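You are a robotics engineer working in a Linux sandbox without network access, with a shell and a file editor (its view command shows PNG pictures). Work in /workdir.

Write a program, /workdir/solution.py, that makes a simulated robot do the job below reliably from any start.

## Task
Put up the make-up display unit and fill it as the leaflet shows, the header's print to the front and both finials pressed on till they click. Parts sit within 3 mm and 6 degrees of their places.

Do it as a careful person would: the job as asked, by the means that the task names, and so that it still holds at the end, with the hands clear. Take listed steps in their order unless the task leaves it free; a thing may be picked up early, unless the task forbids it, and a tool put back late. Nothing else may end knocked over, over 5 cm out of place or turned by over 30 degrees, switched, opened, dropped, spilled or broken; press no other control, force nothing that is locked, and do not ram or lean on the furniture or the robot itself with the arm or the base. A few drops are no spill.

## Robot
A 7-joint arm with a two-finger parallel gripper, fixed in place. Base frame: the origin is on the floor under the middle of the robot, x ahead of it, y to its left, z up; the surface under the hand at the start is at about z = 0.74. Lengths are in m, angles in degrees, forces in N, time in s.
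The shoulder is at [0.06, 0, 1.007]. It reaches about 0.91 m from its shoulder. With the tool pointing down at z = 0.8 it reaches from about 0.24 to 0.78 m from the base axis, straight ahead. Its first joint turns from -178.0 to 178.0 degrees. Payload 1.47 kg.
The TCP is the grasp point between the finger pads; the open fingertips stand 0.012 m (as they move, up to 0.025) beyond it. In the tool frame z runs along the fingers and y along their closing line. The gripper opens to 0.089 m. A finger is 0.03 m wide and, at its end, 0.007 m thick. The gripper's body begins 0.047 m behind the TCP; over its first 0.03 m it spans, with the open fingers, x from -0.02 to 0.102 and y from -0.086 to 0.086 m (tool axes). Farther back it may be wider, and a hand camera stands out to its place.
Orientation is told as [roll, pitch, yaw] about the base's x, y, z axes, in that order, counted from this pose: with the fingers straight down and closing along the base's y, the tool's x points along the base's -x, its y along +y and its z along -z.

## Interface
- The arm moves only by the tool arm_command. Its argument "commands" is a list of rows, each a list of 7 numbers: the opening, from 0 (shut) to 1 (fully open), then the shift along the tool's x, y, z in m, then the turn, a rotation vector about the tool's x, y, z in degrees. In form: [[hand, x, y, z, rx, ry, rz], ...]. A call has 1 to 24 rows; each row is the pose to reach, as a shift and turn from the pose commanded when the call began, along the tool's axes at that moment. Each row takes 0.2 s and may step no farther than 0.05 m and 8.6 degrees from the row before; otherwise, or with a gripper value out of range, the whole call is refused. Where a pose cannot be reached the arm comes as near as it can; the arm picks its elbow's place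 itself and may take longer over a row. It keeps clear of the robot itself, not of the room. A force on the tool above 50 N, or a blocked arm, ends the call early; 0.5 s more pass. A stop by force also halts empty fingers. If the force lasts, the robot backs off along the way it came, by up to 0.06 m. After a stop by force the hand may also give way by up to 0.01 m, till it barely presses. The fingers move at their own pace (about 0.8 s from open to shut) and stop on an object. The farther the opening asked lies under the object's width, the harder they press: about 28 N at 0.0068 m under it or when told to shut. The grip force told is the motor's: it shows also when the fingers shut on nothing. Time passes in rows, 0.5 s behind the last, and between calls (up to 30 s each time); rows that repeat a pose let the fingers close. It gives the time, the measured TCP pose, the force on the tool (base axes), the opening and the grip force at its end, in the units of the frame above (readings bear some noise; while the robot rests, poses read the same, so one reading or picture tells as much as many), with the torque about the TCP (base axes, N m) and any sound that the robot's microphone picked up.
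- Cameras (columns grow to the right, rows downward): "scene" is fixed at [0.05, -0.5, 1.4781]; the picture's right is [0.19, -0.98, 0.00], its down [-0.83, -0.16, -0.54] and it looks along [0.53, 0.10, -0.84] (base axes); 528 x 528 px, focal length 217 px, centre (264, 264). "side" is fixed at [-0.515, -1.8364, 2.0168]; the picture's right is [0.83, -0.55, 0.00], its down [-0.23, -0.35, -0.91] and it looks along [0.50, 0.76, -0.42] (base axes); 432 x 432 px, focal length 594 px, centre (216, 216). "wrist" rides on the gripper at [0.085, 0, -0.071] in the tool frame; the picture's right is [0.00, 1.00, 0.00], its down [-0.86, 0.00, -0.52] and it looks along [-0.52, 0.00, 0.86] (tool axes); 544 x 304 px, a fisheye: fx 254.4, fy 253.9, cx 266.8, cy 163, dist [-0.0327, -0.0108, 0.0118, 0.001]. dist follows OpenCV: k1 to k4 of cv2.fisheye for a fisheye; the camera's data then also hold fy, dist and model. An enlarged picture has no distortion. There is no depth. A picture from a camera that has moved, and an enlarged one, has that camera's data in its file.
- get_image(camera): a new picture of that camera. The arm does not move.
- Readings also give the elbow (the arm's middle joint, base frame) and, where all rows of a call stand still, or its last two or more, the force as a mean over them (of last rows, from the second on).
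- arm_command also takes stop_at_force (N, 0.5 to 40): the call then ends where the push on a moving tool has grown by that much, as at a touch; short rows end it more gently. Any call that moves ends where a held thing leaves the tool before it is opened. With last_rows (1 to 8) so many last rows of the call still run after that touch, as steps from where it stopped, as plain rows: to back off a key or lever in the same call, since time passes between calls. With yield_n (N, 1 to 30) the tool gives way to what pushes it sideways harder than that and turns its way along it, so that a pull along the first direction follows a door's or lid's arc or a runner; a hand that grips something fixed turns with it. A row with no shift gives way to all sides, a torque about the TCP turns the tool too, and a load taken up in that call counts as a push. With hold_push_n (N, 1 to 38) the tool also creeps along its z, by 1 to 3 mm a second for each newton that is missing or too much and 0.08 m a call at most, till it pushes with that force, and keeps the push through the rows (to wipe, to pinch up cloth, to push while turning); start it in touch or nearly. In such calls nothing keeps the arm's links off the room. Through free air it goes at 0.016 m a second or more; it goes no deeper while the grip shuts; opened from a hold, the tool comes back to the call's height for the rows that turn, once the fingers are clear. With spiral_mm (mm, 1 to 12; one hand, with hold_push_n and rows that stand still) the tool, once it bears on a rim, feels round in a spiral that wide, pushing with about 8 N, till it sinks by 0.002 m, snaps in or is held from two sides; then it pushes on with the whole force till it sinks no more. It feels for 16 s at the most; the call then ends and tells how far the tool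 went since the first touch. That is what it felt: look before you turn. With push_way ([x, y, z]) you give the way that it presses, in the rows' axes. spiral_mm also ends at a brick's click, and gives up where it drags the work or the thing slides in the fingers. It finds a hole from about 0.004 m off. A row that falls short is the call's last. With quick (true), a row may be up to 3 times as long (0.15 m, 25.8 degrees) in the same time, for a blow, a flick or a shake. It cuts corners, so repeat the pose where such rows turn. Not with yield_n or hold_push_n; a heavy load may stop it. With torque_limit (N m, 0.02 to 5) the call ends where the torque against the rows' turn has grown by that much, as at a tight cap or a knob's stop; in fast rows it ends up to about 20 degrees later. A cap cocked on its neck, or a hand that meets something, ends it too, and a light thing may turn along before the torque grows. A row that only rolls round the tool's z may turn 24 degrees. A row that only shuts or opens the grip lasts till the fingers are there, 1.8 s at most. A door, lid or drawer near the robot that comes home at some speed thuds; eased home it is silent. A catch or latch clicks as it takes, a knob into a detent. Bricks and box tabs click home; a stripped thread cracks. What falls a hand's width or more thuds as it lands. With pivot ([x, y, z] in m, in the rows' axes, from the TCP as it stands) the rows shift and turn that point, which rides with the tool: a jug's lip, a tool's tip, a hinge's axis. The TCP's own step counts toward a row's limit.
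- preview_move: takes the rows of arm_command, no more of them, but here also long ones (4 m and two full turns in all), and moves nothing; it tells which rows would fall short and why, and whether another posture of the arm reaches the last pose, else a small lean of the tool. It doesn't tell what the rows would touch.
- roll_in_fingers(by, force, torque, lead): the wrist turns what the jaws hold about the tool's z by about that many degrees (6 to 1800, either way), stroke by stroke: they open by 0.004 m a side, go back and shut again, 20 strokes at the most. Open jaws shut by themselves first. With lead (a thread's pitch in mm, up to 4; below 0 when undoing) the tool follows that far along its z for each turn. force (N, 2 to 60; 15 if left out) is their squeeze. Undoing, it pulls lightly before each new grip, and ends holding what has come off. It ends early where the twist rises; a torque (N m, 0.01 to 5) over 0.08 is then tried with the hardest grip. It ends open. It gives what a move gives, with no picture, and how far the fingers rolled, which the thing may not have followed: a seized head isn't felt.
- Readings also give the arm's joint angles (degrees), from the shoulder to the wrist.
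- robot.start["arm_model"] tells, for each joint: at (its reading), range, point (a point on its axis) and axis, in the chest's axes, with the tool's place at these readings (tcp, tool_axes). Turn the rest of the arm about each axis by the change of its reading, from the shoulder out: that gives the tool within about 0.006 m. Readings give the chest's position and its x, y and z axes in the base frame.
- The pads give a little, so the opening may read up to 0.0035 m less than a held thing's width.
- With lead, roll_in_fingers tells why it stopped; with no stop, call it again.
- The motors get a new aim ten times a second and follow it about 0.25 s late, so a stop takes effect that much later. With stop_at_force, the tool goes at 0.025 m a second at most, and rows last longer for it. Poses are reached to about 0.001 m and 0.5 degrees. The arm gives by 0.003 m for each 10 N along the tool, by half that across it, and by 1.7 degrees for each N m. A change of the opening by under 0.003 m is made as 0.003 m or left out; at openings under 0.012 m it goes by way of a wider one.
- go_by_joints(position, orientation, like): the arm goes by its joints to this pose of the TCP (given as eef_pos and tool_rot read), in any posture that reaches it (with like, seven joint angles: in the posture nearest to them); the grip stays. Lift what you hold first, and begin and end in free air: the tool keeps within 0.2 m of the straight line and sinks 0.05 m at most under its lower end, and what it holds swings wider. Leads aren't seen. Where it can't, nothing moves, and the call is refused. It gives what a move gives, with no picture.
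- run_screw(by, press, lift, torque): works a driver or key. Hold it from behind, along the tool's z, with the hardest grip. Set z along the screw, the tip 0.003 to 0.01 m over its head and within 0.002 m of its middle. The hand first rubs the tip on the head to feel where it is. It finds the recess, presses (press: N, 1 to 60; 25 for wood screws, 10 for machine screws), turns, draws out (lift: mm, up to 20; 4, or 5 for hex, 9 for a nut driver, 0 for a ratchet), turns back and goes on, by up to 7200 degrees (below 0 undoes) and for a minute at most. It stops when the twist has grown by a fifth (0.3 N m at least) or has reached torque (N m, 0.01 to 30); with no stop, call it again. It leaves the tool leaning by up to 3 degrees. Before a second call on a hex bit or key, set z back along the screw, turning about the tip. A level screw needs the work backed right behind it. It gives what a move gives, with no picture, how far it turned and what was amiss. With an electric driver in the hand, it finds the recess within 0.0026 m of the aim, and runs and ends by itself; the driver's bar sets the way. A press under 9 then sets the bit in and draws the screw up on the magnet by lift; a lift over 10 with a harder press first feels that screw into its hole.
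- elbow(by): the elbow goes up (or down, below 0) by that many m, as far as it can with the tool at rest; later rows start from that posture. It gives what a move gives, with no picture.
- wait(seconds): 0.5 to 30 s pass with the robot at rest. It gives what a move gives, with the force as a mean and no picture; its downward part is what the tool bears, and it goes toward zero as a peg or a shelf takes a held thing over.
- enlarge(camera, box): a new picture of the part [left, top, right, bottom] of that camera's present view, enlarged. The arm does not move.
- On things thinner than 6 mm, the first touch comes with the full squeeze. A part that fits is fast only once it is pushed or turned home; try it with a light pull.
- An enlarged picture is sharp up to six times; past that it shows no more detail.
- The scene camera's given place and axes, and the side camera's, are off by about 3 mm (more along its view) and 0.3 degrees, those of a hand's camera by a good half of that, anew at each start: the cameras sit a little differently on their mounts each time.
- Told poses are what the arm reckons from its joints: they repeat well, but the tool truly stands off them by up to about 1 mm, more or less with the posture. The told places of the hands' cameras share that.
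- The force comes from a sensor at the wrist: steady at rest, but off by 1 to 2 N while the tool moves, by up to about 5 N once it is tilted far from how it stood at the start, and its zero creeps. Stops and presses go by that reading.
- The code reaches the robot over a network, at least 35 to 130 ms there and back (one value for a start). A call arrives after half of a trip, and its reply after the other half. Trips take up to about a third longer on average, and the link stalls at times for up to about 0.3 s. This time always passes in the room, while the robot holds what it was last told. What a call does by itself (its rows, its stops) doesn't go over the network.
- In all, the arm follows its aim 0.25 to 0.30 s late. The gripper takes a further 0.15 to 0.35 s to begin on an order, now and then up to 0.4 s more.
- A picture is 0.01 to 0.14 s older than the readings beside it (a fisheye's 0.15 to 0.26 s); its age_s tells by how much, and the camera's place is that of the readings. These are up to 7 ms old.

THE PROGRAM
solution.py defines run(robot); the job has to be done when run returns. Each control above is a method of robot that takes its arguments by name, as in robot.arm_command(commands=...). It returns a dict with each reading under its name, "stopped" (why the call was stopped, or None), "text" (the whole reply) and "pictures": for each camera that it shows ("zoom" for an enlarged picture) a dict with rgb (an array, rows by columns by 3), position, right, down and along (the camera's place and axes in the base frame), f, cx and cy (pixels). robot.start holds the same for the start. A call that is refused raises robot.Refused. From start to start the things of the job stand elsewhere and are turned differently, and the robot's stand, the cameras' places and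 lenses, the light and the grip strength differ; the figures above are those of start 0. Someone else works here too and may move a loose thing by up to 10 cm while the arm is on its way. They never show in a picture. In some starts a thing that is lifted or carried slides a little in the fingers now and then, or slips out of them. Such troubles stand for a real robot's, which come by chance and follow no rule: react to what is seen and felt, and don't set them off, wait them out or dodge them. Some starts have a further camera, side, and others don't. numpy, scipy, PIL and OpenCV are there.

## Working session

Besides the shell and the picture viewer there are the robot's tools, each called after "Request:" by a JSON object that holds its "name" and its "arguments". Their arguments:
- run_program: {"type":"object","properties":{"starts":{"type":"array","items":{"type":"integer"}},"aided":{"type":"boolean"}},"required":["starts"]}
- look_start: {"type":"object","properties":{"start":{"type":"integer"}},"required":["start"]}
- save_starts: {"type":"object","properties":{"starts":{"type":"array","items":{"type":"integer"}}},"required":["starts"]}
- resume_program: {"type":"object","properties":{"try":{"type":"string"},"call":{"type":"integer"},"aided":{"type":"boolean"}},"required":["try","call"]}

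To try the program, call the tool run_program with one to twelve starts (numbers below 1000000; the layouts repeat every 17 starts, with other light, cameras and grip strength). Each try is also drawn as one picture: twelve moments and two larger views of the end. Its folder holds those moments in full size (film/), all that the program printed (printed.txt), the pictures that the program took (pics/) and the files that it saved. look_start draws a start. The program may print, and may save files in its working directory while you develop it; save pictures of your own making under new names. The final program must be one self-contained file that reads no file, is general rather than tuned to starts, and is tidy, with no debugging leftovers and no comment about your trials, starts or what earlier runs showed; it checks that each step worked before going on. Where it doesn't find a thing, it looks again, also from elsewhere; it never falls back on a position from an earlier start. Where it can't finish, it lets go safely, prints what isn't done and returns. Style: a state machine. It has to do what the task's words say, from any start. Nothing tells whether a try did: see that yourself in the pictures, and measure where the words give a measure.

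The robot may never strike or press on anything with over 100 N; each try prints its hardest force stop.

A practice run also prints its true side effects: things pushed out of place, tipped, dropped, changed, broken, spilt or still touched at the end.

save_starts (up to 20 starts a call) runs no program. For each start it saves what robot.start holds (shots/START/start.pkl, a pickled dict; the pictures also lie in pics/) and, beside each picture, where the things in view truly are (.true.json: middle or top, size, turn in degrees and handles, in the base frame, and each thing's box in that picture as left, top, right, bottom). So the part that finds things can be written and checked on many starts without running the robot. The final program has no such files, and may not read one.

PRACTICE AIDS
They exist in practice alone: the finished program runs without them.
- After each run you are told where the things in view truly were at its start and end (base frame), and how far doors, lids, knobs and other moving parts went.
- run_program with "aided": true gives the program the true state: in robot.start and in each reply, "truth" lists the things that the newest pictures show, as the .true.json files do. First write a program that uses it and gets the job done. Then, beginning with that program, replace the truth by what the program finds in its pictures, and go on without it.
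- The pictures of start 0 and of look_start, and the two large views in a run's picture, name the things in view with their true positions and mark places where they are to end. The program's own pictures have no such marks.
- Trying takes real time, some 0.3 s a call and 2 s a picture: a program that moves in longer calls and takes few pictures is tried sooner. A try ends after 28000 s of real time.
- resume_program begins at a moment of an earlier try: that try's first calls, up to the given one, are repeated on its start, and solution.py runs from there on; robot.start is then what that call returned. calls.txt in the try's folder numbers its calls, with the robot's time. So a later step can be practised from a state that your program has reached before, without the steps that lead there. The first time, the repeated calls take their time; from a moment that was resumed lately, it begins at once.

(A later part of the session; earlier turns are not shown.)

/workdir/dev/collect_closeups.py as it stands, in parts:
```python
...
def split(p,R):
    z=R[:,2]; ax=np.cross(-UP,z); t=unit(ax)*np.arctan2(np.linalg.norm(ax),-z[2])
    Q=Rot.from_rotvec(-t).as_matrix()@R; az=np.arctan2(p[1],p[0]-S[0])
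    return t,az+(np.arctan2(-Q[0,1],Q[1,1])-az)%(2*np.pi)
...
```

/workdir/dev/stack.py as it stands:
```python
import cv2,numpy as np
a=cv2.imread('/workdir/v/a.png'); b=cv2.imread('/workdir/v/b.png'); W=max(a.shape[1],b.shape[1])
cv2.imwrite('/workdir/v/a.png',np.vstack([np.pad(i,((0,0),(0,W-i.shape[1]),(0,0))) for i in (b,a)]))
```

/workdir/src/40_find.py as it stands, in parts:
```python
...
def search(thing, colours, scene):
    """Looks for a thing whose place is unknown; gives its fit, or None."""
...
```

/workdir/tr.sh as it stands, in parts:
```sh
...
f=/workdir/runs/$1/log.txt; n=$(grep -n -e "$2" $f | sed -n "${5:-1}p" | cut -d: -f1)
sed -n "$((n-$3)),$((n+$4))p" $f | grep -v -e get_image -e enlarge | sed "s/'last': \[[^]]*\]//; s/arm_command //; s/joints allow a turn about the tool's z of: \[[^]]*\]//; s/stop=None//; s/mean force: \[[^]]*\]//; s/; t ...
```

Request:
{"name": "run_program", "arguments": {"starts": [109,110,111,112,113,114], "aided": true}}

```text
start 109: the program ran to its end; ended at 1087 s after 797 calls; force stops 0; side effects: none; picture: runs/031_start109/film.png
truly, at the start (base frame, m): tester unit base middle [0.582, 0.03, 0.763], turned -90.0 degrees; lipstick rail middle [0.522, 0.35, 0.764], turned -92.0 degrees; beige tester lipstick middle [0.645, 0.469, 0.777], turned -180.0 degrees; pink tester lipstick middle [0.435, 0.378, 0.749], turned -25.0 degrees; orange tester lipstick middle [0.696, 0.438, 0.785], turned -139.0 degrees; red tester lipstick middle [0.455, 0.292, 0.777], turned -89.0 degrees; purple tester lipstick middle [0.566, 0.217, 0.785], turned -86.0 degrees; brown tester lipstick middle [0.637, 0.376, 0.785], turned 16.0 degrees; pink shadow pot middle [0.479, -0.247, 0.76], turned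 -176.0 degrees; gold shadow pot middle [0.457, -0.146, 0.758], turned 39.0 degrees; teal shadow pot middle [0.517, -0.362, 0.76], turned -90.0 degrees; purple shadow pot middle [0.608, -0.221, 0.76], turned -110.0 degrees; light foundation bottle middle [0.548, -0.28, 0.792], turned -116.0 degrees; dark foundation bottle middle [0.412, -0.311, 0.754], turned -90.0 degrees; grooved post middle [0.607, -0.16, 0.818], turned -90.0 degrees; grooved post middle [0.607, -0.36, 0.818], turned -90.0 degrees
truly, at the end (base frame, m): tester unit base middle [0.582, 0.03, 0.763], turned -90.0 degrees; lipstick rail middle [0.579, 0.03, 0.769], turned -90.0 degrees; beige tester lipstick middle [0.579, 0.1, 0.798], turned 180.0 degrees; pink tester lipstick middle [0.579, 0.072, 0.798], turned 90.0 degrees; orange tester lipstick middle [0.579, 0.044, 0.798], turned 179.0 degrees; red tester lipstick middle [0.579, 0.016, 0.798], turned 90.0 degrees; purple tester lipstick middle [0.579, -0.013, 0.798], turned -90.0 degrees; brown tester lipstick middle [0.579, -0.04, 0.798], turned 0.0 degrees; pink shadow pot middle [0.518, 0.12, 0.766], turned -144.0 degrees; gold shadow pot middle [0.518, 0.06, 0.766], turned 175.0 degrees; teal shadow pot middle [0.519, 0.0, 0.766], turned -60.0 degrees; purple shadow pot middle [0.519, -0.06, 0.766], turned -16.0 degrees; light foundation bottle middle [0.578, 0.14, 0.797], turned 0.0 degrees; dark foundation bottle middle [0.578, -0.08, 0.797], turned -144.0 degrees; grooved post middle [0.65, -0.075, 0.823], turned -89.0 degrees; grooved post middle [0.65, 0.135, 0.823], turned -90.0 degrees
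carry: (practice drop) rail
carry: (practice drop) pink lipstick
carry: (practice drop) purple pot
approach: the dark bottle isn't where it was
approach: the dark bottle isn't where it was
The display unit is up and filled.

start 110: the program ran to its end; ended at 1152 s after 797 calls; force stops 0; side effects: none; picture: runs/031_start110/film.png
truly, at the start (base frame, m): tester unit base middle [0.632, -0.02, 0.763], turned -90.0 degrees; lipstick rail middle [0.551, 0.308, 0.764], turned -94.0 degrees; beige tester lipstick middle [0.798, 0.328, 0.754], turned -101.0 degrees; pink tester lipstick middle [0.465, 0.426, 0.749], turned 152.0 degrees; orange tester lipstick middle [0.464, 0.296, 0.749], turned -95.0 degrees; red tester lipstick middle [0.665, 0.228, 0.785], turned 58.0 degrees; purple tester lipstick middle [0.732, 0.231, 0.785], turned -174.0 degrees; brown tester lipstick middle [0.618, 0.255, 0.785], turned 133.0 degrees; pink shadow pot middle [0.492, -0.33, 0.752], turned -37.0 degrees; gold shadow pot middle [0.567, -0.208, 0.76], turned -90.0 degrees; teal shadow pot middle [0.526, -0.4, 0.76], turned -12.0 degrees; purple shadow pot middle [0.567, -0.276, 0.76], turned -90.0 degrees; light foundation bottle middle [0.593, -0.352, 0.792], turned -98.0 degrees; dark foundation bottle middle [0.658, -0.306, 0.792], turned 105.0 degrees; grooved post middle [0.657, -0.21, 0.818], turned -90.0 degrees; grooved post middle [0.657, -0.41, 0.818], turned -90.0 degrees
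truly, at the end (base frame, m): tester unit base middle [0.632, -0.02, 0.763], turned -90.0 degrees; lipstick rail middle [0.627, -0.02, 0.769], turned 90.0 degrees; beige tester lipstick middle [0.628, 0.05, 0.798], turned -180.0 degrees; pink tester lipstick middle [0.628, 0.023, 0.798], turned -90.0 degrees; orange tester lipstick middle [0.628, -0.006, 0.798], turned 0.0 degrees; red tester lipstick middle [0.628, -0.034, 0.798], turned 180.0 degrees; purple tester lipstick middle [0.628, -0.062, 0.798], turned -180.0 degrees; brown tester lipstick middle [0.628, -0.09, 0.798], turned 0.0 degrees; pink shadow pot middle [0.568, 0.069, 0.766], turned -7.0 degrees; gold shadow pot middle [0.569, 0.01, 0.766], turned -51.0 degrees; teal shadow pot middle [0.568, -0.051, 0.766], turned 24.0 degrees; purple shadow pot middle [0.569, -0.11, 0.766], turned -55.0 degrees; light foundation bottle middle [0.629, 0.089, 0.797], turned 17.0 degrees; dark foundation bottle middle [0.628, -0.131, 0.797], turned 44.0 degrees; grooved post middle [0.7, -0.126, 0.823], turned -90.0 degrees; grooved post middle [0.7, 0.084, 0.823], turned -90.0 degrees
carry: (practice drop) rail
carry: (practice drop) pink lipstick
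carry: (practice drop) left post
The display unit is up and filled.

start 111: the program ran to its end; ended at 1118 s after 840 calls; force stops 0; side effects: none; picture: runs/031_start111/film.png
truly, at the start (base frame, m): tester unit base middle [0.532, 0.03, 0.763], turned -90.0 degrees; lipstick rail middle [0.379, 0.296, 0.756], turned 86.0 degrees; beige tester lipstick middle [0.529, 0.378, 0.785], turned -43.0 degrees; pink tester lipstick middle [0.587, 0.322, 0.785], turned 141.0 degrees; orange tester lipstick middle [0.594, 0.507, 0.749], turned -5.0 degrees; red tester lipstick middle [0.583, 0.221, 0.785], turned -148.0 degrees; purple tester lipstick middle [0.576, 0.38, 0.785], turned 112.0 degrees; brown tester lipstick middle [0.661, 0.319, 0.777], turned 102.0 degrees; pink shadow pot middle [0.409, -0.347, 0.757], turned -161.0 degrees; gold shadow pot middle [0.463, -0.167, 0.76], turned -87.0 degrees; teal shadow pot middle [0.589, -0.241, 0.76], turned 147.0 degrees; purple shadow pot middle [0.493, -0.218, 0.76], turned -93.0 degrees; light foundation bottle middle [0.554, -0.311, 0.792], turned 103.0 degrees; dark foundation bottle middle [0.477, -0.312, 0.792], turned -162.0 degrees; grooved post middle [0.553, -0.165, 0.818], turned -87.0 degrees; grooved post middle [0.563, -0.365, 0.818], turned -87.0 degrees
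truly, at the end (base frame, m): tester unit base middle [0.532, 0.03, 0.763], turned -90.0 degrees; lipstick rail middle [0.528, 0.029, 0.769], turned 90.0 degrees; beige tester lipstick middle [0.529, 0.099, 0.798], turned 89.0 degrees; pink tester lipstick middle [0.528, 0.072, 0.798], turned 90.0 degrees; orange tester lipstick middle [0.528, 0.043, 0.798], turned 179.0 degrees; red tester lipstick middle [0.528, 0.015, 0.798], turned -180.0 degrees; purple tester lipstick middle [0.528, -0.013, 0.798], turned 0.0 degrees; brown tester lipstick middle [0.527, -0.041, 0.798], turned 179.0 degrees; pink shadow pot middle [0.468, 0.119, 0.766], turned 151.0 degrees; gold shadow pot middle [0.468, 0.06, 0.766], turned -37.0 degrees; teal shadow pot middle [0.469, 0.0, 0.766], turned -77.0 degrees; purple shadow pot middle [0.468, -0.061, 0.766], turned 41.0 degrees; light foundation bottle middle [0.529, 0.14, 0.797], turned 151.0 degrees; dark foundation bottle middle [0.528, -0.08, 0.797], turned 141.0 degrees; grooved post middle [0.6, -0.075, 0.823], turned -90.0 degrees; grooved post middle [0.6, 0.135, 0.823], turned -90.0 degrees
carry: (practice drop) beige lipstick
carry: (practice drop) light bottle
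carry: (practice drop) pink pot
carry: (practice drop) purple pot
carry: (practice drop) right post
approach: the left finial isn't where it was
The display unit is up and filled.

start 112: the program ran to its end; ended at 1569 s after 1026 calls; force stops 0; side effects: none; picture: runs/031_start112/film.png
truly, at the start (base frame, m): tester unit base middle [0.578, -0.018, 0.763], turned -91.0 degrees; lipstick rail middle [0.476, 0.389, 0.764], turned 70.0 degrees; beige tester lipstick middle [0.477, 0.198, 0.785], turned -158.0 degrees; pink tester lipstick middle [0.647, 0.226, 0.785], turned 10.0 degrees; orange tester lipstick middle [0.562, 0.302, 0.785], turned 144.0 degrees; red tester lipstick middle [0.616, 0.368, 0.785], turned 119.0 degrees; purple tester lipstick middle [0.637, 0.161, 0.785], turned 51.0 degrees; brown tester lipstick middle [0.578, 0.442, 0.777], turned 115.0 degrees; pink shadow pot middle [0.571, -0.371, 0.76], turned 87.0 degrees; gold shadow pot middle [0.533, -0.199, 0.76], turned -12.0 degrees; teal shadow pot middle [0.5, -0.405, 0.76], turned -113.0 degrees; purple shadow pot middle [0.442, -0.329, 0.752], turned 106.0 degrees; light foundation bottle middle [0.664, -0.342, 0.792], turned 60.0 degrees; dark foundation bottle middle [0.607, -0.285, 0.792], turned -12.0 degrees; grooved post middle [0.636, -0.218, 0.818], turned -94.0 degrees; grooved post middle [0.624, -0.418, 0.818], turned -94.0 degrees
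truly, at the end (base frame, m): tester unit base middle [0.578, -0.018, 0.763], turned -91.0 degrees; lipstick rail middle [0.575, -0.018, 0.769], turned -91.0 degrees; beige tester lipstick middle [0.576, 0.052, 0.798], turned 179.0 degrees; pink tester lipstick middle [0.576, 0.024, 0.798], turned 179.0 degrees; orange tester lipstick middle [0.575, -0.004, 0.798], turned 89.0 degrees; red tester lipstick middle [0.575, -0.032, 0.798], turned -1.0 degrees; purple tester lipstick middle [0.574, -0.061, 0.798], turned -91.0 degrees; brown tester lipstick middle [0.574, -0.088, 0.798], turned 89.0 degrees; pink shadow pot middle [0.515, 0.074, 0.766], turned 90.0 degrees; gold shadow pot middle [0.515, 0.013, 0.766], turned 42.0 degrees; teal shadow pot middle [0.514, -0.047, 0.766], turned -67.0 degrees; purple shadow pot middle [0.512, -0.106, 0.766], turned 154.0 degrees; light foundation bottle middle [0.577, 0.092, 0.797], turned -94.0 degrees; dark foundation bottle middle [0.572, -0.128, 0.797], turned -51.0 degrees; grooved post middle [0.644, -0.125, 0.823], turned 89.0 degrees; grooved post middle [0.648, 0.085, 0.823], turned -91.0 degrees
carry: (practice drop) pink lipstick
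carry: (practice drop) light bottle
carry: (practice drop) teal pot
carry: (practice drop) purple pot
carry: (practice drop) left post
The display unit is up and filled.

start 113: the program ran to its end; ended at 1258 s after 904 calls; force stops 0; side effects: none; picture: runs/031_start113/film.png
truly, at the start (base frame, m): tester unit base middle [0.489, -0.071, 0.763], turned -88.0 degrees; lipstick rail middle [0.378, 0.278, 0.764], turned -96.0 degrees; beige tester lipstick middle [0.431, 0.185, 0.785], turned 70.0 degrees; pink tester lipstick middle [0.61, 0.369, 0.777], turned 99.0 degrees; orange tester lipstick middle [0.551, 0.226, 0.785], turned 91.0 degrees; red tester lipstick middle [0.469, 0.41, 0.749], turned 74.0 degrees; purple tester lipstick middle [0.653, 0.208, 0.749], turned -74.0 degrees; brown tester lipstick middle [0.596, 0.262, 0.785], turned -62.0 degrees; pink shadow pot middle [0.384, -0.454, 0.76], turned 75.0 degrees; gold shadow pot middle [0.418, -0.242, 0.76], turned -179.0 degrees; teal shadow pot middle [0.336, -0.375, 0.752], turned 53.0 degrees; purple shadow pot middle [0.485, -0.397, 0.76], turned -2.0 degrees; light foundation bottle middle [0.314, -0.293, 0.754], turned -90.0 degrees; dark foundation bottle middle [0.478, -0.318, 0.792], turned -74.0 degrees; grooved post middle [0.507, -0.26, 0.818], turned -90.0 degrees; grooved post middle [0.507, -0.46, 0.818], turned -90.0 degrees
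truly, at the end (base frame, m): tester unit base middle [0.489, -0.071, 0.763], turned -88.0 degrees; lipstick rail middle [0.486, -0.072, 0.769], turned 92.0 degrees; beige tester lipstick middle [0.483, -0.001, 0.798], turned 2.0 degrees; pink tester lipstick middle [0.485, -0.03, 0.798], turned -88.0 degrees; orange tester lipstick middle [0.486, -0.058, 0.798], turned -88.0 degrees; red tester lipstick middle [0.486, -0.086, 0.798], turned 92.0 degrees; purple tester lipstick middle [0.488, -0.114, 0.798], turned 2.0 degrees; brown tester lipstick middle [0.489, -0.142, 0.798], turned -88.0 degrees; pink shadow pot middle [0.314, -0.295, 0.752], turned 141.0 degrees; gold shadow pot middle [0.424, -0.043, 0.766], turned -98.0 degrees; teal shadow pot middle [0.427, -0.103, 0.766], turned 106.0 degrees; purple shadow pot middle [0.428, -0.163, 0.766], turned 115.0 degrees; light foundation bottle middle [0.481, 0.04, 0.797], turned 33.0 degrees; dark foundation bottle middle [0.49, -0.181, 0.797], turned 85.0 degrees; grooved post middle [0.553, 0.036, 0.823], turned -88.0 degrees; grooved post middle [0.561, -0.173, 0.823], turned -88.0 degrees
carry: the arm didn't get where it should (stopped in row 24: the held thing left the tool; the commanded pose is now the measured one)
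carry: (practice drop) red lipstick
carry: the arm didn't get where it should (stopped in row 6: the held thing left the tool; the commanded pose is now the measured one)
carry: (practice drop) pink pot
carry: (practice drop) purple pot
carry: (practice drop) right post
Not in place: pink pot

start 114: the program ran to its end; ended at 1958 s after 1536 calls; force stops 0; side effects: tester bottle0 broken; picture: runs/031_start114/film.png
truly, at the start (base frame, m): tester unit base middle [0.482, -0.12, 0.763], turned -90.0 degrees; lipstick rail middle [0.359, 0.286, 0.764], turned 125.0 degrees; beige tester lipstick middle [0.391, 0.125, 0.785], turned 139.0 degrees; pink tester lipstick middle [0.549, 0.201, 0.785], turned -117.0 degrees; orange tester lipstick middle [0.551, 0.158, 0.785], turned -82.0 degrees; red tester lipstick middle [0.45, 0.212, 0.785], turned 124.0 degrees; purple tester lipstick middle [0.566, 0.288, 0.785], turned 138.0 degrees; brown tester lipstick middle [0.413, 0.172, 0.785], turned -63.0 degrees; pink shadow pot middle [0.38, -0.432, 0.76], turned -25.0 degrees; gold shadow pot middle [0.425, -0.309, 0.76], turned -93.0 degrees; teal shadow pot middle [0.477, -0.448, 0.76], turned -153.0 degrees; purple shadow pot middle [0.44, -0.518, 0.76], turned -106.0 degrees; light foundation bottle middle [0.315, -0.325, 0.754], turned 87.0 degrees; dark foundation bottle middle [0.527, -0.393, 0.792], turned -33.0 degrees; grooved post middle [0.515, -0.315, 0.818], turned -93.0 degrees; grooved post middle [0.505, -0.515, 0.818], turned -93.0 degrees
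truly, at the end (base frame, m): tester unit base middle [0.479, -0.12, 0.763], turned -90.0 degrees; lipstick rail middle [0.463, -0.164, 0.78], turned -99.0 degrees; beige tester lipstick middle [0.391, 0.125, 0.785], turned 139.0 degrees; pink tester lipstick middle [0.549, 0.201, 0.785], turned -117.0 degrees; orange tester lipstick middle [0.551, 0.158, 0.785], turned -82.0 degrees; red tester lipstick middle [0.45, 0.212, 0.785], turned 124.0 degrees; purple tester lipstick middle [0.566, 0.288, 0.785], turned 138.0 degrees; brown tester lipstick middle [0.413, 0.172, 0.785], turned -63.0 degrees; pink shadow pot middle [0.416, -0.03, 0.766], turned 32.0 degrees; gold shadow pot middle [0.416, -0.09, 0.766], turned -88.0 degrees; teal shadow pot middle [0.415, -0.151, 0.766], turned -88.0 degrees; purple shadow pot middle [0.416, -0.211, 0.766], turned -150.0 degrees; light foundation bottle middle [8.67, 1.006, -60.031], turned -107.0 degrees; dark foundation bottle middle [0.534, -0.401, 0.792], turned -37.0 degrees; grooved post middle [0.547, -0.015, 0.823], turned -90.0 degrees; grooved post middle [0.548, -0.225, 0.823], turned -90.0 degrees
carry: (practice drop) rail
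grasp: the fingers didn't close on the rail
approach: the beige lipstick isn't where it was
approach: the left finial isn't where it was
insert: the rail doesn't go into its seat
align: the dark bottle didn't come to rest over its seat
align: the dark bottle didn't come to rest over its seat
align: the dark bottle didn't come to rest over its seat
align: the dark bottle didn't come to rest over its seat
align: the dark bottle didn't come to rest over its seat
align: the dark bottle didn't come to rest over its seat
align: the dark bottle didn't come to rest over its seat
align: the dark bottle didn't come to rest over its seat
align: the dark bottle didn't come to rest over its seat
carry: (practice drop) light bottle
grasp: the hand met something on its way down to the light bottle
approach: the light bottle isn't where it was
approach: the light bottle isn't where it was
carry: (practice drop) right post
Not in place: rail, beige lipstick, pink lipstick, orange lipstick, red lipstick, purple lipstick, brown lipstick, light bottle, dark bottle
```

```bash
cd /workdir; grep -n -e '@@' -e TROUBLE -e 'plan ' -e 'missing' -e '     pink pot' runs/031_start113/log.txt | sed 's/mount.*cpu/cpu/' | cut -c1-150 | tail -42
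```

```text
348:   cpu 10 missing []
356:     pink pot [ 382.8 -453.7  748. ] tilt 0.0 yaw 121.5
372:   plan red lipstick -> None mark 5.4 lean 75 w 0.019 grip [  0. -21.  55.] q7 2/145 cpu 2.1
402:   plan red lipstick -> red lipstick mark 10.8 lean 0 w 0.019 grip [ 0.  0. 67.] q7 19/77 cpu 0.4
436:   plan purple lipstick -> None mark -1.4 lean 75 w 0.0185 grip [  0. -21.  33.] q7 3/144 cpu 1.0
467:   plan purple lipstick -> purple lipstick mark 7.3 lean 0 w 0.019 grip [ 0.  0. 67.] q7 19/73 cpu 0.5
483:!! TROUBLE the arm didn't get where it should (stopped in row 6: the held thing left the tool; the commanded pose is now the measured one)
517:   cpu 9 missing []
525:     pink pot [ 382.8 -453.7  748. ] tilt 0.0 yaw 121.5
541:   plan purple lipstick -> None mark 6.1 lean 45 w 0.0185 grip [  0. -22.  31.] q7 19/134 cpu 1.2
571:   plan purple lipstick -> purple lipstick mark 7.4 lean 0 w 0.019 grip [ 0.  0. 67.] q7 3/73 cpu 0.5
605:   plan dark bottle -> dark bottle mark 12.7 lean 0 w 0.022600000000000002 grip [ 0.  0. 88.] q7 42/50 cpu 1.7
639:   plan light bottle -> None mark 5.4 lean 60 w 0.029 grip [  0. -18.  49.] q7 51/141 cpu 2.3
671:   plan light bottle -> light bottle mark 12.6 lean 0 w 0.022600000000000002 grip [ 0.  0. 88.] q7 5/-72 cpu 1.0
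705:   plan pink pot -> pink pot mark 12.1 lean 0 w 0.037 grip [ 0.  0. 39.] q7 4/1 cpu 0.9
721:@@ DROP pink pot at 0.44 [ 399.4 -253.5  822. ] tilt 0.1 yaw -122.9
724:!! TROUBLE (practice drop) pink pot
813:   cpu 38 missing ['pink pot']
836:   plan gold pot -> gold pot mark 9.9 lean 0 w 0.037 grip [ 0.  0. 39.] q7 38/-9 cpu 0.5
871:   plan teal pot -> teal pot mark 10.3 lean 0 w 0.037 grip [ 0.  0. 37.] q7 -3/-18 cpu 0.6
910:   plan purple pot -> purple pot mark 8.5 lean 0 w 0.037 grip [ 0.  0. 37.] q7 54/-26 cpu 0.6
926:@@ DROP purple pot at 0.13 [ 479.  -368.7  856. ] tilt 0.2 yaw -174.8
930:!! TROUBLE (practice drop) purple pot
965:   cpu 10 missing ['pink pot']
988:   plan purple pot -> purple pot mark 10.3 lean 0 w 0.037 grip [ 0.  0. 37.] q7 55/-26 cpu 0.6
1020:   plan left post -> left post mark 13.0 lean 0 w 0.022 grip [  0.   0. 130.] q7 -30/2 cpu 0.8
1053:   plan right post -> right post mark 12.9 lean 0 w 0.022 grip [  0.   0. 130.] q7 -46/-21 cpu 0.4
1068:@@ DROP right post at 0.37 [ 524.6 -356.8  800.7] tilt 0.3 yaw -88.8
1071:!! TROUBLE (practice drop) right post
1105:   cpu 20 missing ['pink pot']
1128:   plan right post -> right post mark 12.9 lean 0 w 0.022 grip [  0.   0. 130.] q7 -46/-21 cpu 0.4
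1160:   plan header -> header mark 12.3 lean 0 w 0.004 grip [ 0.  0. 93.] q7 56/80 cpu 0.6
1198:   plan left finial -> left finial mark 11.9 lean 0 w 0.0247 grip [ 0.  0. 28.] q7 -4/2 cpu 0.9
1235:   plan left finial -> left finial mark 6.8 lean 0 w 0.0 grip [ 0.  0. 45.] q7 2/2 cpu 0.1
1254:   plan right finial -> right finial mark 11.9 lean 0 w 0.0247 grip [ 0.  0. 28.] q7 -8/-7 cpu 0.7
1291:   plan right finial -> right finial mark 6.8 lean 0 w 0.0 grip [ 0.  0. 45.] q7 -5/-5 cpu 0.1
1367:   cpu 49 missing []
1388:     pink pot [ 313.7 -293.9  765. ] tilt 180.0 yaw -175.1
1391:   plan dark bottle -> dark bottle mark 8.9 lean 15 w 0.029 grip [-0. 10. 61.] q7 58/59 cpu 1.2
1399:   plan dark bottle -> dark bottle mark 9.4 lean 0 w 0.022600000000000002 grip [ 0.  0. 88.] q7 72/-70 cpu 1.1
1464:   cpu 9 missing []
1485:     pink pot [ 313.8 -293.8  767. ] tilt 173.0 yaw -174.6
```

```bash
cd /workdir && grep -n -e '@@' -e TROUBLE -e 'plan ' -e 'missing' -e '     rail' -e 'locate rail' runs/031_start114/log.txt | sed 's/mount.*cpu/cpu/' | cut -c1-150 | head -48
```

```text
46:   cpu 53 missing []
54:     rail [359.8 287.  748. ] tilt 0.0 yaw -55.5
70:   plan rail -> rail mark 11.9 lean 0 w 0.035 grip [ 0.  0. 38.] q7 -81/74 cpu 0.5
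76:   locate rail [358.4 285.8 748. ] tilt 0.1 yaw -55.6 moved [-1.4 -1.2  0. ] share 0.92/0.90/134
86:@@ DROP rail at 0.33 [399.4 150.1 860.2] tilt 0.3 yaw -127.4
89:!! TROUBLE (practice drop) rail
123:   cpu 17 missing []
145:     rail [396.3 156.4 846.7] tilt 166.0 yaw -128.6
147:   plan rail -> None mark 3.5 lean 165 w 0.035 grip [ 6.  0. -5.] q7 -2/143 cpu 8.2
152:   locate rail [398.7 149.8 848.7] tilt 166.5 yaw -128.8 moved [ 2.9 -6.   2. ] share 0.68/0.43/63
155:   locate rail [398.7 149.8 849. ] tilt 167.2 yaw -128.9 moved [-0.1  0.1  0.2] share 0.69/0.42/63
161:!! TROUBLE the fingers didn't close on the rail
196:   cpu 16 missing []
218:     rail [393.6 156.5 805.9] tilt 6.9 yaw 49.6
220:   plan rail -> rail mark 7.2 lean 15 w 0.035 grip [-6.  0. 46.] q7 -26/53 cpu 0.3
225:!! TROUBLE the beige lipstick isn't where it was
258:   cpu 9 missing []
280:     rail [399.5 151.9 807.2] tilt 8.0 yaw 49.9
282:   plan rail -> rail mark 8.7 lean 0 w 0.035 grip [ 0.  0. 43.] q7 -36/74 cpu 0.3
287:   locate rail [403.4 137.2 820.3] tilt 89.6 yaw 51.5 moved [-10.4  -3.4  -2.7] share 0.82/0.83/56
289:   plan rail -> None mark 4.5 lean 90 w 0.032 grip [ 13. -28.  16.] q7 -13/136 cpu 4.0
294:!! TROUBLE the left finial isn't where it was
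327:   cpu 10 missing []
349:     rail [384.9 128.3 821.7] tilt 0.2 yaw 49.9
351:   plan rail -> rail mark 12.3 lean 0 w 0.035 grip [ 0.  0. 38.] q7 -28/74 cpu 0.3
356:   locate rail [383.8 127.5 821.8] tilt 0.0 yaw 50.1 moved [-1.  -0.8  0.1] share 0.73/0.63/136
379:!! TROUBLE the rail doesn't go into its seat
423:   cpu 7 missing []
445:     rail [384.4 127.6 822.4] tilt 0.0 yaw -129.7
447:   plan rail -> rail mark 12.3 lean 0 w 0.035 grip [ 0.  0. 38.] q7 -29/74 cpu 0.3
452:   locate rail [385.  127.6 822.1] tilt 0.0 yaw -129.8 moved [ 0.6  0.1 -0.3] share 0.67/0.60/136
491:   locate rail [ 475.7 -125.8  757.3] tilt 4.2 yaw 90.0 moved [ 0.3 -0.6  0.6] share 0.75/0.64/136
493:   plan dark bottle -> dark bottle mark 13.1 lean 0 w 0.022600000000000002 grip [ 0.  0. 88.] q7 7/1 cpu 1.7
547:!! TROUBLE the dark bottle didn't come to rest over its seat
591:   cpu 7 missing []
612:     rail [ 475.7 -125.8  757.3] tilt 4.2 yaw 90.0
615:   plan dark bottle -> dark bottle mark 13.0 lean 0 w 0.022600000000000002 grip [ 0.  0. 88.] q7 -8/1 cpu 1.4
668:!! TROUBLE the dark bottle didn't come to rest over its seat
712:   cpu 7 missing []
733:     rail [ 475.7 -125.8  757.3] tilt 4.2 yaw 90.0
736:   plan dark bottle -> dark bottle mark 13.0 lean 0 w 0.022600000000000002 grip [ 0.  0. 88.] q7 7/1 cpu 1.4
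789:!! TROUBLE the dark bottle didn't come to rest over its seat
833:   cpu 7 missing []
854:     rail [ 475.7 -125.8  757.3] tilt 4.2 yaw 90.0
857:   plan dark bottle -> dark bottle mark 13.0 lean 0 w 0.022600000000000002 grip [ 0.  0. 88.] q7 -8/1 cpu 1.4
910:!! TROUBLE the dark bottle didn't come to rest over its seat
954:   cpu 7 missing []
975:     rail [ 475.7 -125.8  757.3] tilt 4.2 yaw 90.0
```

```bash
cd /workdir && cat dev/sview.py dev/pics.py; ls runs/031_start113/dbg/*.pk runs/031_start114/dbg/*.pk | tr '\n' ' '; sed -n 1388,1402p runs/031_start113/log.txt | cut -c1-200; python3 dev/sview.py 031_start113 5 314,-295,752 60 v/b.png; python3 dev/sview.py 031_start114 2 396,150,820 120 v/a.png
```

```text
# usage: sview.py run surveyN x,y,z half_mm  -> crops around a point in every close view (with overlay of the scene after)
exec(open('/workdir/dev/common.py').read())
run,n,p,half=sys.argv[1],int(sys.argv[2]),np.array(eval(sys.argv[3]))/1000,float(sys.argv[4])/1000
views,d=load_run_survey(run,n); ims=[]
for v in views:
    if v.fisheye is None and v.inside(v.project(p[None]))[0]:
        c=v.project(p[None])[0]; r=int(half*v.focal[0]/np.linalg.norm(p-v.eye))
        im=cv2.getRectSubPix(v.rgb,(2*r,2*r),tuple(float(x) for x in c)); ims.append(cv2.resize(im,(300,300),interpolation=cv2.INTER_CUBIC))
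sheet(ims[:8],sys.argv[5] if len(sys.argv)>5 else '/workdir/v/a.png',4)
import sys,glob,cv2,numpy as np
ims=[]
S=int(sys.argv[1])
for a in sys.argv[2:]:
    run,pat=a.split(':'); 
    for f in sorted(glob.glob(f'/workdir/runs/{run}/dbg/{pat}*.jpg'))[:1]:
        im=cv2.resize(cv2.imread(f),(S,S),interpolation=cv2.INTER_AREA); cv2.putText(im,f.split('/')[-3][4:]+' '+f.split('/')[-1][:-4],(3,12),0,0.45,(0,255,255)); ims.append(im)
c=min(len(ims),max(1,1250//S)); ims+=[0*ims[0]]*(-len(ims)%c)
cv2.imwrite('/workdir/v/a.png',np.vstack([np.hstack(ims[i:i+c]) for i in range(0,len(ims),c)]))
runs/031_start113/dbg/survey1.pk runs/031_start113/dbg/survey10.pk runs/031_start113/dbg/survey11.pk runs/031_start113/dbg/survey12.pk runs/031_start113/dbg/survey2.pk runs/031_start113/dbg/survey3.pk runs/031_start113/dbg/survey4.pk runs/031_start113/dbg/survey5.pk runs/031_start113/dbg/survey6.pk runs/031_start113/dbg/survey7.pk runs/031_start113/dbg/survey8.pk runs/031_start113/dbg/survey9.pk runs/031_start114/dbg/survey1.pk runs/031_start114/dbg/survey10.pk runs/031_start114/dbg/survey11.pk runs/031_start114/dbg/survey12.pk runs/031_start114/dbg/survey13.pk runs/031_start114/dbg/survey14.pk runs/031_start114/dbg/survey15.pk runs/031_start114/dbg/survey16.pk runs/031_start114/dbg/survey17.pk runs/031_start114/dbg/survey18.pk runs/031_start114/dbg/survey19.pk runs/031_start114/dbg/survey2.pk runs/031_start114/dbg/survey20.pk runs/031_start114/dbg/survey21.pk runs/031_start114/dbg/survey22.pk runs/031_start114/dbg/survey23.pk runs/031_start114/dbg/survey24.pk runs/031_start114/dbg/survey25.pk runs/031_start114/dbg/survey3.pk runs/031_start114/dbg/survey4.pk runs/031_start114/dbg/survey5.pk runs/031_start114/dbg/survey6.pk runs/031_start114/dbg/survey7.pk runs/031_start114/dbg/survey8.pk runs/031_start114/dbg/survey9.pk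      pink pot [ 313.7 -293.9  765. ] tilt 180.0 yaw -175.1
     dark bottle [ 491.1 -181.7  761.3] tilt 3.3 yaw 130.6
== choose after #851 
   plan dark bottle -> dark bottle mark 8.9 lean 15 w 0.029 grip [-0. 10. 61.] q7 58/59 cpu 1.2
== approach after #851 dark bottle
#852 arm_command {'n': 19, 'last': [0.427, -0.176, -0.1383, 0.0309, -1.9566, -32.1988, 95.9421]} -> t1194.1 p[0.4852, -0.1883, 0.9334] r[-3.1, -13.3, 78.5] F[0.2, 0.9, 1.8] w0.0376 q[-25, 2, -5, 121, 
#853 get_image 
   watch low: left post 0.28/0.47 e0.51/67
#854 enlarge [205, 42, 339, 176]
   locate dark bottle [ 490.8 -172.3  757.7] tilt 8.0 yaw 129.2 moved [-0.1  1.8 -4. ] share 0.69/0.63/78
== choose after #854 dark bottle
   plan dark bottle -> dark bottle mark 9.4 lean 0 w 0.022600000000000002 grip [ 0.  0. 88.] q7 72/-70 cpu 1.1
== approach after #854 dark bottle
#855 arm_command {'n': 3, 'last': [0.3551, 0.0034, 0.0005, 0.0344, -2.3407, 5.3911, 3.8728]} -> t1197.3 p[0.4874, -0.1842, 0.8996] r[-0.2, -8.1, 74.3] F[0.0, 1.1, 2.0] w0.0315 q[-23, 5, -4, 123, 10, 5
#856 get_image 
```

```bash
cd /workdir && python3 dev/stack.py
```

```text
(no output)
```

View /workdir/v/a.png

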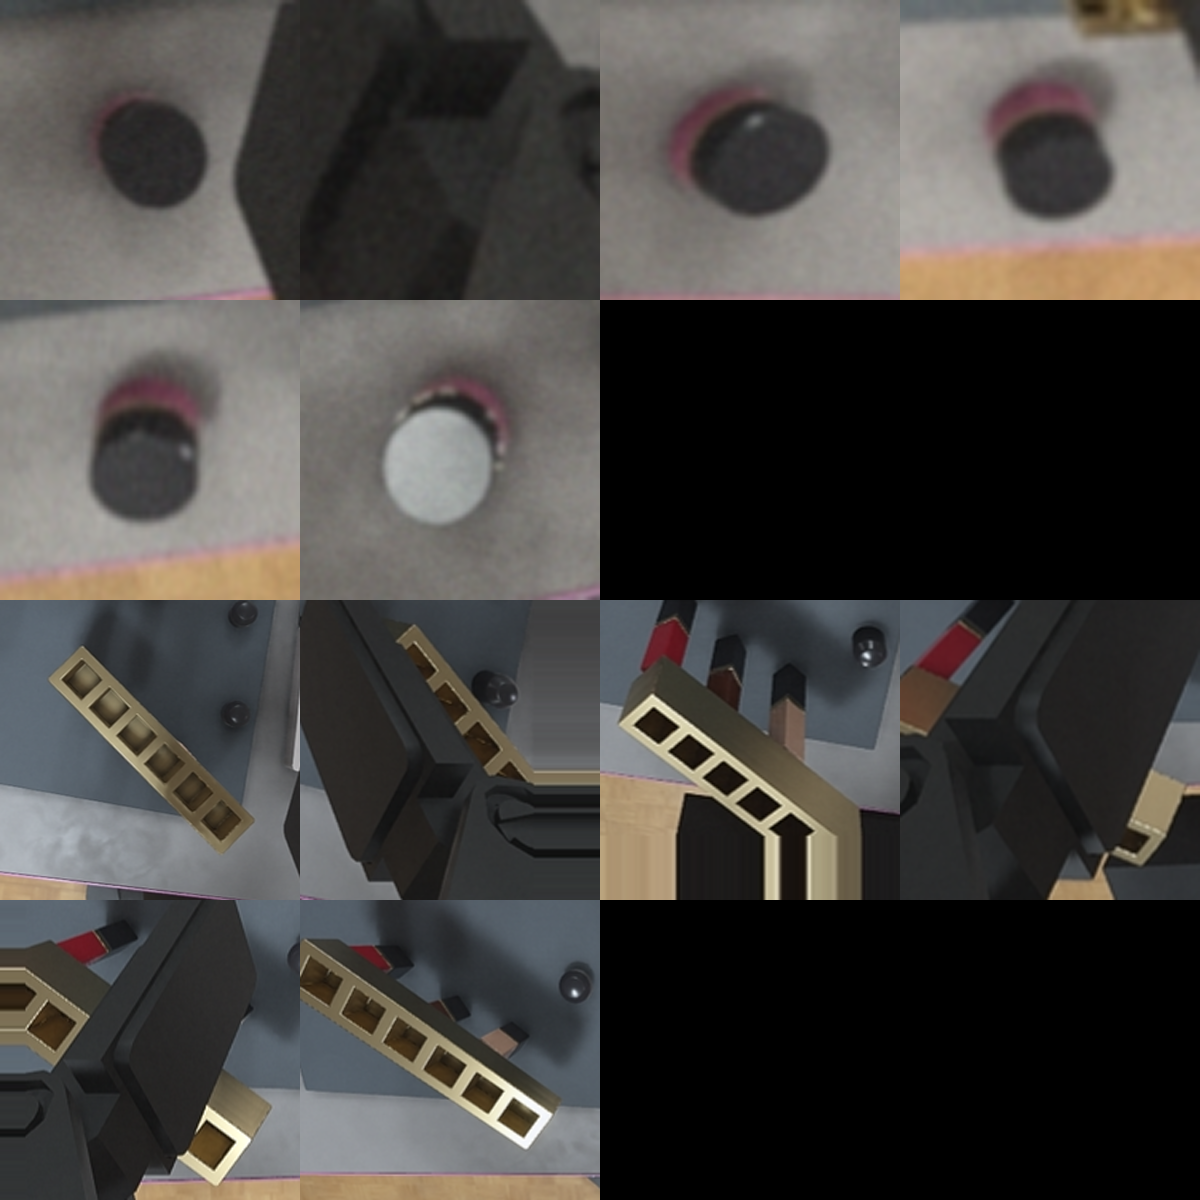

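```bash
cd /workdir && sed -n '357,380p;453,492p' runs/031_start114/log.txt | grep -v -e get_image -e enlarge | sed "s/'last': \[[^]]*\]//; s/arm_command //; s/joints allow a turn about the tool's z of: \[[^]]*\]//; s/stop=None//; s/mean force: \[[^]]*\]//; s/; the commanded pose.*//; s/'push_way': \[[^]]*\],//; s/ q\[[^]]*\]//" | cut -c1-260; grep -n '     base' runs/031_start114/log.txt | sed -n '1p;5,7p'
```

```text
== grasp after #197 rail
#198 {'n': 1, } -> t272.5 p[0.3833, 0.1271, 0.8891] r[0.0, -0.1, -129.8] F[0.3, -0.5, -0.2] w0.0439  | 
#199 {'stop_at_force': 6.0, 'n': 6, } -> t274.5 p[0.3839, 0.1277, 0.8603] r[0.0, -0.1, -129.8] F[0.1, -0.1, 0.5] w0.0439  | 
#200 {'n': 1, } -> t276.1 p[0.3841, 0.1279, 0.8605] r[0.0, 0.1, -129.7] F[0.0, -0.3, 0.1] w0.0349  |  
== carry after #200 rail
#201 {'n': 4, } -> t277.6 p[0.384, 0.1275, 0.8854] r[0.0, 0.1, -129.7] F[-0.1, -0.3, -1.5] w0.0349  | 
#202 {'n': 1, } -> t278.5 p[0.3837, 0.1275, 0.8987] r[0.0, 0.0, -129.7] F[-0.3, -0.4, -1.2] w0.0349  | 
#203 {'n': 20, } -> t283.2 p[0.4771, -0.1201, 0.84] r[-0.1, -0.3, 89.7] F[0.2, -0.2, -0.8] w0.0349  |  
== align after #204 rail
   held foot shift [-0.61 -0.55 -0.48] turn [-0.13 -0.05  0.2 ] share 0.82/0.81/101 ok=True
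   locate base [ 482.4 -120.   740. ] tilt 0.1 yaw -90.2 moved [ 0.4 -0.   0. ] share 0.90/0.80/133
#206 {'n': 1, } -> t284.4 p[0.4776, -0.1212, 0.8396] r[0.0, -0.3, 89.7] F[-0.6, 0.0, -1.4] w0.0349  | 
#207 {'stop_at_force': 6.0, 'n': 9, } -> t286.9 p[0.4784, -0.1213, 0.8077] r[-0.5, -0.2, 90.2] F[0.0, -0.1, -1.3] w0.0349  |  
   held foot shift [-0.15 -0.17  0.13] turn [-0.03 -0.11  0.08] share 0.85/0.84/100 ok=True
   locate base [ 482.4 -119.9  740.2] tilt 0.1 yaw -90.1 moved [0.  0.1 0.1] share 0.87/0.78/97
== insert after #208 rail
#209 {'stop_at_force': 6.0, 'n': 11, } -> t289.2 p[0.4779, -0.1202, 0.8023] r[-0.6, 0.2, 90.1] F[0.5, -0.3, 0.3] w0.0349 stop=stopped in row 7: the force on the tool changed by as much as was asked
#210 {'hold_push_n': 12, 'spiral_mm': 3,  'n': 4, } -> t293.4 p[0.4781, -0.1198, 0.7955] r[0.1, 2.1, 89.8] F[0.0, 0.4, 0.9] w0.0349 stop=stopped in row 4: it sank and bears again, or is held from two sides
#211 {'n': 5, } -> t295.0 p[0.4783, -0.1197, 0.8117] r[0.1, 2.1, 89.8] F[0.3, 0.0, -1.5] w0.0349  |  
!! TROUBLE the rail doesn't go into its seat
== recover after #211 rail
== grasp after #252 rail
#253 {'n': 1, } -> t341.9 p[0.3851, 0.128, 0.889] r[-0.2, -0.1, -129.8] F[0.1, -0.2, 0.3] w0.0436  | 
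#254 {'stop_at_force': 6.0, 'n': 6, } -> t343.7 p[0.3851, 0.1271, 0.8612] r[0.3, 0.0, -129.8] F[0.4, -0.2, 0.2] w0.0436  | 
#255 {'n': 1, } -> t345.4 p[0.3851, 0.1271, 0.8611] r[0.3, 0.1, -129.8] F[0.4, -0.1, 0.6] w0.0349  |  
== carry after #255 rail
#256 {'n': 4, } -> t346.8 p[0.385, 0.1273, 0.8862] r[0.3, 0.0, -129.8] F[0.3, -0.1, -0.8] w0.0349  | 
#257 {'n': 1, } -> t347.7 p[0.3848, 0.1269, 0.8987] r[0.2, -0.1, -129.8] F[0.0, -0.2, -1.8] w0.0349  | 
#258 {'n': 20, } -> t352.3 p[0.4793, -0.1191, 0.8412] r[-0.2, -0.3, 90.1] F[0.4, -0.3, -1.4] w0.0349  |  
== align after #259 rail
   held foot shift [-0.49 -0.51 -0.4 ] turn [-0.12  0.06 -0.01] share 0.83/0.83/100 ok=True
   locate base [ 482.2 -119.9  740.1] tilt 0.1 yaw -90.2 moved [-0.2  0.  -0. ] share 0.88/0.79/135
#261 {'n': 1, } -> t353.4 p[0.4776, -0.1204, 0.8411] r[-0.2, -0.4, 89.6] F[0.7, 0.2, -1.8] w0.0349  | 
#262 {'stop_at_force': 6.0, 'n': 9, } -> t355.9 p[0.4773, -0.1201, 0.8082] r[-0.2, -0.4, 89.6] F[-0.1, 0.0, -0.8] w0.0349  |  
   held foot shift [-0.11 -0.17  0.08] turn [-0.03 -0.08  0.03] share 0.86/0.84/102 ok=True
   locate base [ 482.9 -120.1  740.1] tilt 0.1 yaw -90.1 moved [ 0.8 -0.3 -0. ] share 0.87/0.75/100
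== insert after #263 rail
#264 {'stop_at_force': 6.0, 'n': 11, } -> t357.9 p[0.4785, -0.1209, 0.8024] r[0.0, 0.3, 90.1] F[0.0, -0.1, -0.8] w0.0349 stop=stopped in row 7: the force on the tool changed by as much as was asked
#265 {'hold_push_n': 12, 'spiral_mm': 3,  'n': 4, } -> t362.2 p[0.4775, -0.1206, 0.7961] r[0.1, 3.9, 90.4] F[0.5, 0.1, 0.1] w0.0349 stop=stopped in row 4: it sank and bears again, or is held from two sides
#266 {'n': 5, } -> t363.8 p[0.478, -0.1208, 0.8129] r[0.1, 3.8, 90.4] F[0.3, -0.6, -1.2] w0.0349  |  
== align after #266 rail
   held foot shift [-0.06 -0.06  0.03] turn [-0.02  0.15  0.03] share 0.84/0.81/101 ok=True
   locate base [ 482.3 -120.2  740. ] tilt 0.1 yaw -90.2 moved [-0.6 -0.  -0.2] share 0.87/0.85/109
#268 {'n': 1, } -> t364.8 p[0.4772, -0.1207, 0.813] r[-0.1, 0.0, 89.9] F[-0.1, -0.4, -1.5] w0.0349  | 
#269 {'stop_at_force': 6.0, 'n': 4, } -> t366.2 p[0.4774, -0.1196, 0.8071] r[-0.1, 0.0, 89.9] F[0.3, -0.1, -1.3] w0.0349  |  
   held foot shift [-0.02 -0.01  0.08] turn [-0.01  0.04  0.01] share 0.85/0.82/101 ok=True
   locate base [ 482.5 -119.8  740.5] tilt 0.1 yaw -90.1 moved [0.1 0.4 0.5] share 0.87/0.74/97
== insert after #270 rail
#271 {'stop_at_force': 6.0, 'n': 10, } -> t368.4 p[0.4784, -0.121, 0.8017] r[-0.2, 0.2, 89.8] F[-0.2, -0.9, -0.1] w0.0349 stop=stopped in row 7: the force on the tool changed by as much as was asked
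#272 {'hold_push_n': 12, 'spiral_mm': 3,  'n': 4, } -> t380.5 p[0.474, -0.1235, 0.7956] r[-1.1, 2.5, 90.1] F[0.7, -0.1, 0.6] w0.0349 stop=stopped in row 4: it sank and bears again, or is held from two sides
== release after #272 rail
#273 {'n': 1, } -> t381.7 p[0.4739, -0.1236, 0.7955] r[-1.0, 2.5, 90.1] F[0.2, -0.6, 0.6] w0.0443  |  
#274 {'n': 5, } -> t383.3 p[0.4737, -0.1234, 0.8317] r[-1.1, 2.5, 90.1] F[0.0, -0.4, 0.7] w0.0443  |  
   locate rail [ 475.7 -125.8  757.3] tilt 4.2 yaw 90.0 moved [ 0.3 -0.6  0.6] share 0.75/0.64/136
== choose after #275 rail
47:     base [ 481.9 -120.   740. ] tilt 0.1 yaw -90.2
328:     base [ 481.9 -120.   740. ] tilt 0.1 yaw -90.2
424:     base [ 482.4 -119.9  740.2] tilt 0.1 yaw -90.1
592:     base [ 479.9 -119.5  739.8] tilt 0.1 yaw -90.0
```

```bash
cd /workdir && cat > dev/worms.py <<'E'
import re,glob,sys,numpy as np,collections
from scipy.spatial.transform import Rotation as R
tot=collections.Counter(); out=[]
def P(l): return np.array(eval(re.search(r' p(\[[^]]*\])',l).group(1))),np.array(eval(re.search(r' r(\[[^]]*\])',l).group(1)))
for r in sorted(sum((glob.glob('/workdir/runs/'+g) for g in sys.argv[1:]),[])):
    try: L=open(r+'/log.txt').read().split('\n')
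    except: continue
    shift=None
    for i,l in enumerate(L):
        if l.startswith('== align') : shift=next((x for x in L[i+1:i+4] if 'held foot' in x),'').split('shift')[-1].split('turn')[0]
        if l.startswith('== insert'):
            k=l.split()[-1]; tot[k]+=1
            if k=='rail' and 'hold_push' not in L[i+2]: out.append(f'{k} ok {r[14:]} {shift}')
            if 'hold_push' in L[i+2]:
                (p0,r0),(p1,r1)=P(L[i+1]),P(L[i+2]); A=R.from_euler('xyz',r0,degrees=True).as_matrix()@np.diag([-1,1,-1]); B=R.from_euler('xyz',r1,degrees=True).as_matrix()@np.diag([-1,1,-1])
                out.append(f"{k} WORM {r[14:]} {shift} d{(A.T@(p1-p0)*1000).round(1)} turn{R.from_matrix(A.T@B).as_rotvec(degrees=True).round(1)} lean {np.hypot(*r0[:2]):.0f} {next(x for x in L[i+3:] if x.startswith(('==','!!')))[:10]}")
print(dict(tot)); print('\n'.join(sorted(out)))
E
python3 dev/worms.py '022_*' '029_*' '030_*' '031_*' | cut -c1-140
```

```text
{'rail': 27, 'lipstick': 150, 'bottle': 53, 'pot': 106, 'post': 53, 'header': 26, 'finial': 52}
finial WORM 030_start102  [-0.38  0.13 -0.09]  d[-0.2  0.6  5.1] turn[ 0.   0.1 -0.8] lean 0 == release
lipstick WORM 022_start11  [-0.38 -0.22 -0.31]  d[ 0.4  0.8 21.6] turn[0.5 0.6 0.2] lean 0 == release
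lipstick WORM 022_start11  [-0.44 -0.03  0.15]  d[-2.   4.9 21.8] turn[2.5 0.5 0.2] lean 0 == release
lipstick WORM 022_start14  [-0.77 -0.2   0.5 ]  d[11.7 -0.3 19.1] turn[ 0.4 -0.3  0.6] lean 30 == release
lipstick WORM 029_start42  [ 0.21 -0.42  0.46]  d[11.4  1.4 19.3] turn[-0.2 -0.5 -0.4] lean 30 == release
lipstick WORM 030_start104  [-0.13  0.28  0.02]  d[ 0.5  3.7 21.6] turn[ 1.6 -1.   0.3] lean 0 == release
lipstick WORM 030_start106  [-0.26 -0.17 -0.97]  d[-4.4  1.4 21.9] turn[ 0.   2.6 -0.2] lean 1 == release
lipstick WORM 030_start107  [-0.13 -0.24  0.08]  d[-1.   3.7 21.4] turn[ 1.9  0.1 -0.2] lean 0 == release
lipstick WORM 031_start110  [-0.04 -0.09  0.29]  d[12.2 -2.6 17.8] turn[-1.2 -0.5 -0. ] lean 30 == release
lipstick WORM 031_start111  [-0.3  -0.26  0.04]  d[15.2  0.2 19.3] turn[ 0.4 -0.4  0.1] lean 30 == release
post WORM 022_start23  [-0.29 -0.69  0.48]  d[ 0.   1.5 30.8] turn[ 0.6  0.8 -0.2] lean 1 == release
post WORM 029_start46  [ 0.12 -0.95  0.1 ]  d[ 0.2  0.2 30.6] turn[0.2 0.9 1.3] lean 0 == release
post WORM 031_start111  [-2.54 -0.25  5.3 ]  d[-0.1  1.3 30.4] turn[0.5 1.  1. ] lean 0 == release
post WORM 031_start112  [-3.28 -0.06 -0.09]  d[-1.2  1.3 30.5] turn[ 0.5  1.5 -0.5] lean 2 == release
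post WORM 031_start114  [-0.27 -0.48  0.15]  d[-0.7  0.4 30.4] turn[ 0.3  1.4 -0.4] lean 0 == release
post WORM 031_start114  [-0.33  0.81 -0.53]  d[-1.3  0.5 30.4] turn[-0.2  0.9  1.5] lean 0 == release
pot WORM 022_start19  [-0.34  0.02  0.58]  d[0.  1.  8.7] turn[-0.8 -0.1 -0.2] lean 0 == release
pot WORM 022_start23  [0.29 0.36 5.01]  d[-0.3  1.   8. ] turn[0.2 0.3 0.6] lean 0 == release
pot WORM 029_start43  [ 0.03 -0.15  1.07]  d[ 0.2 -0.6  8.4] turn[-0.2 -0.1  0.3] lean 1 == release
rail WORM 029_start44  [-0.66  0.1   0.56]  d[-0.4  0.7 10.4] turn[0.2 0.1 0.3] lean 0 == release
rail WORM 030_start108  [-0.65 -0.14  0.5 ]  d[-5.7  0.9 10.9] turn[-0.   0.6  2.1] lean 0 == release
rail WORM 031_start114  [-0.06 -0.06  0.03]  d[2.5 4.4 6.1] turn[ 0.9  2.3 -0.3] lean 0 == release
rail WORM 031_start114  [-0.49 -0.51 -0.4 ]  d[-0.3  1.   6.3] turn[-0.1  3.6 -0.3] lean 0 == align a
rail WORM 031_start114  [-0.61 -0.55 -0.48]  d[-0.4 -0.1  6.8] turn[-0.7  1.9  0.3] lean 1 !! TROUBLE
rail ok 022_start11  [ 0.34 -0.19  0.07] 
rail ok 022_start12  [-0.29 -0.16  0.44] 
rail ok 022_start14  [-0.33 -0.15  0.14] 
rail ok 022_start15  [-0.54  0.25  0.1 ] 
rail ok 022_start19  [-0.14  0.07  0.89] 
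rail ok 022_start21  [-0.22 -0.    0.35] 
rail ok 022_start23  [-0.31  0.23  0.24] 
rail ok 029_start41  [ 0.45  0.06 -0.01] 
rail ok 029_start42  [-0.18 -0.22  0.31] 
rail ok 029_start45  [0.54 0.25 0.54] 
rail ok 029_start46  [0.03 0.07 2.39] 
rail ok 029_start47  [-0.13  0.05  0.69] 
rail ok 030_start102  [0.03 0.15 0.18] 
rail ok 030_start103  [-0.13  0.25  0.43] 
rail ok 030_start104  [0.39 0.01 0.24] 
rail ok 030_start105  [ 0.24 -0.02 -0.22] 
rail ok 030_start106  [ 0.05 -0.2   0.21] 
rail ok 030_start107  [-0.16  0.11  0.15] 
rail ok 031_start109  [0.17 0.01 0.01] 
rail ok 031_start110  [ 0.22 -0.13  0.25] 
rail ok 031_start111  [0.56 0.03 0.18] 
rail ok 031_start112  [-0.48 -0.16 -0.09] 
```

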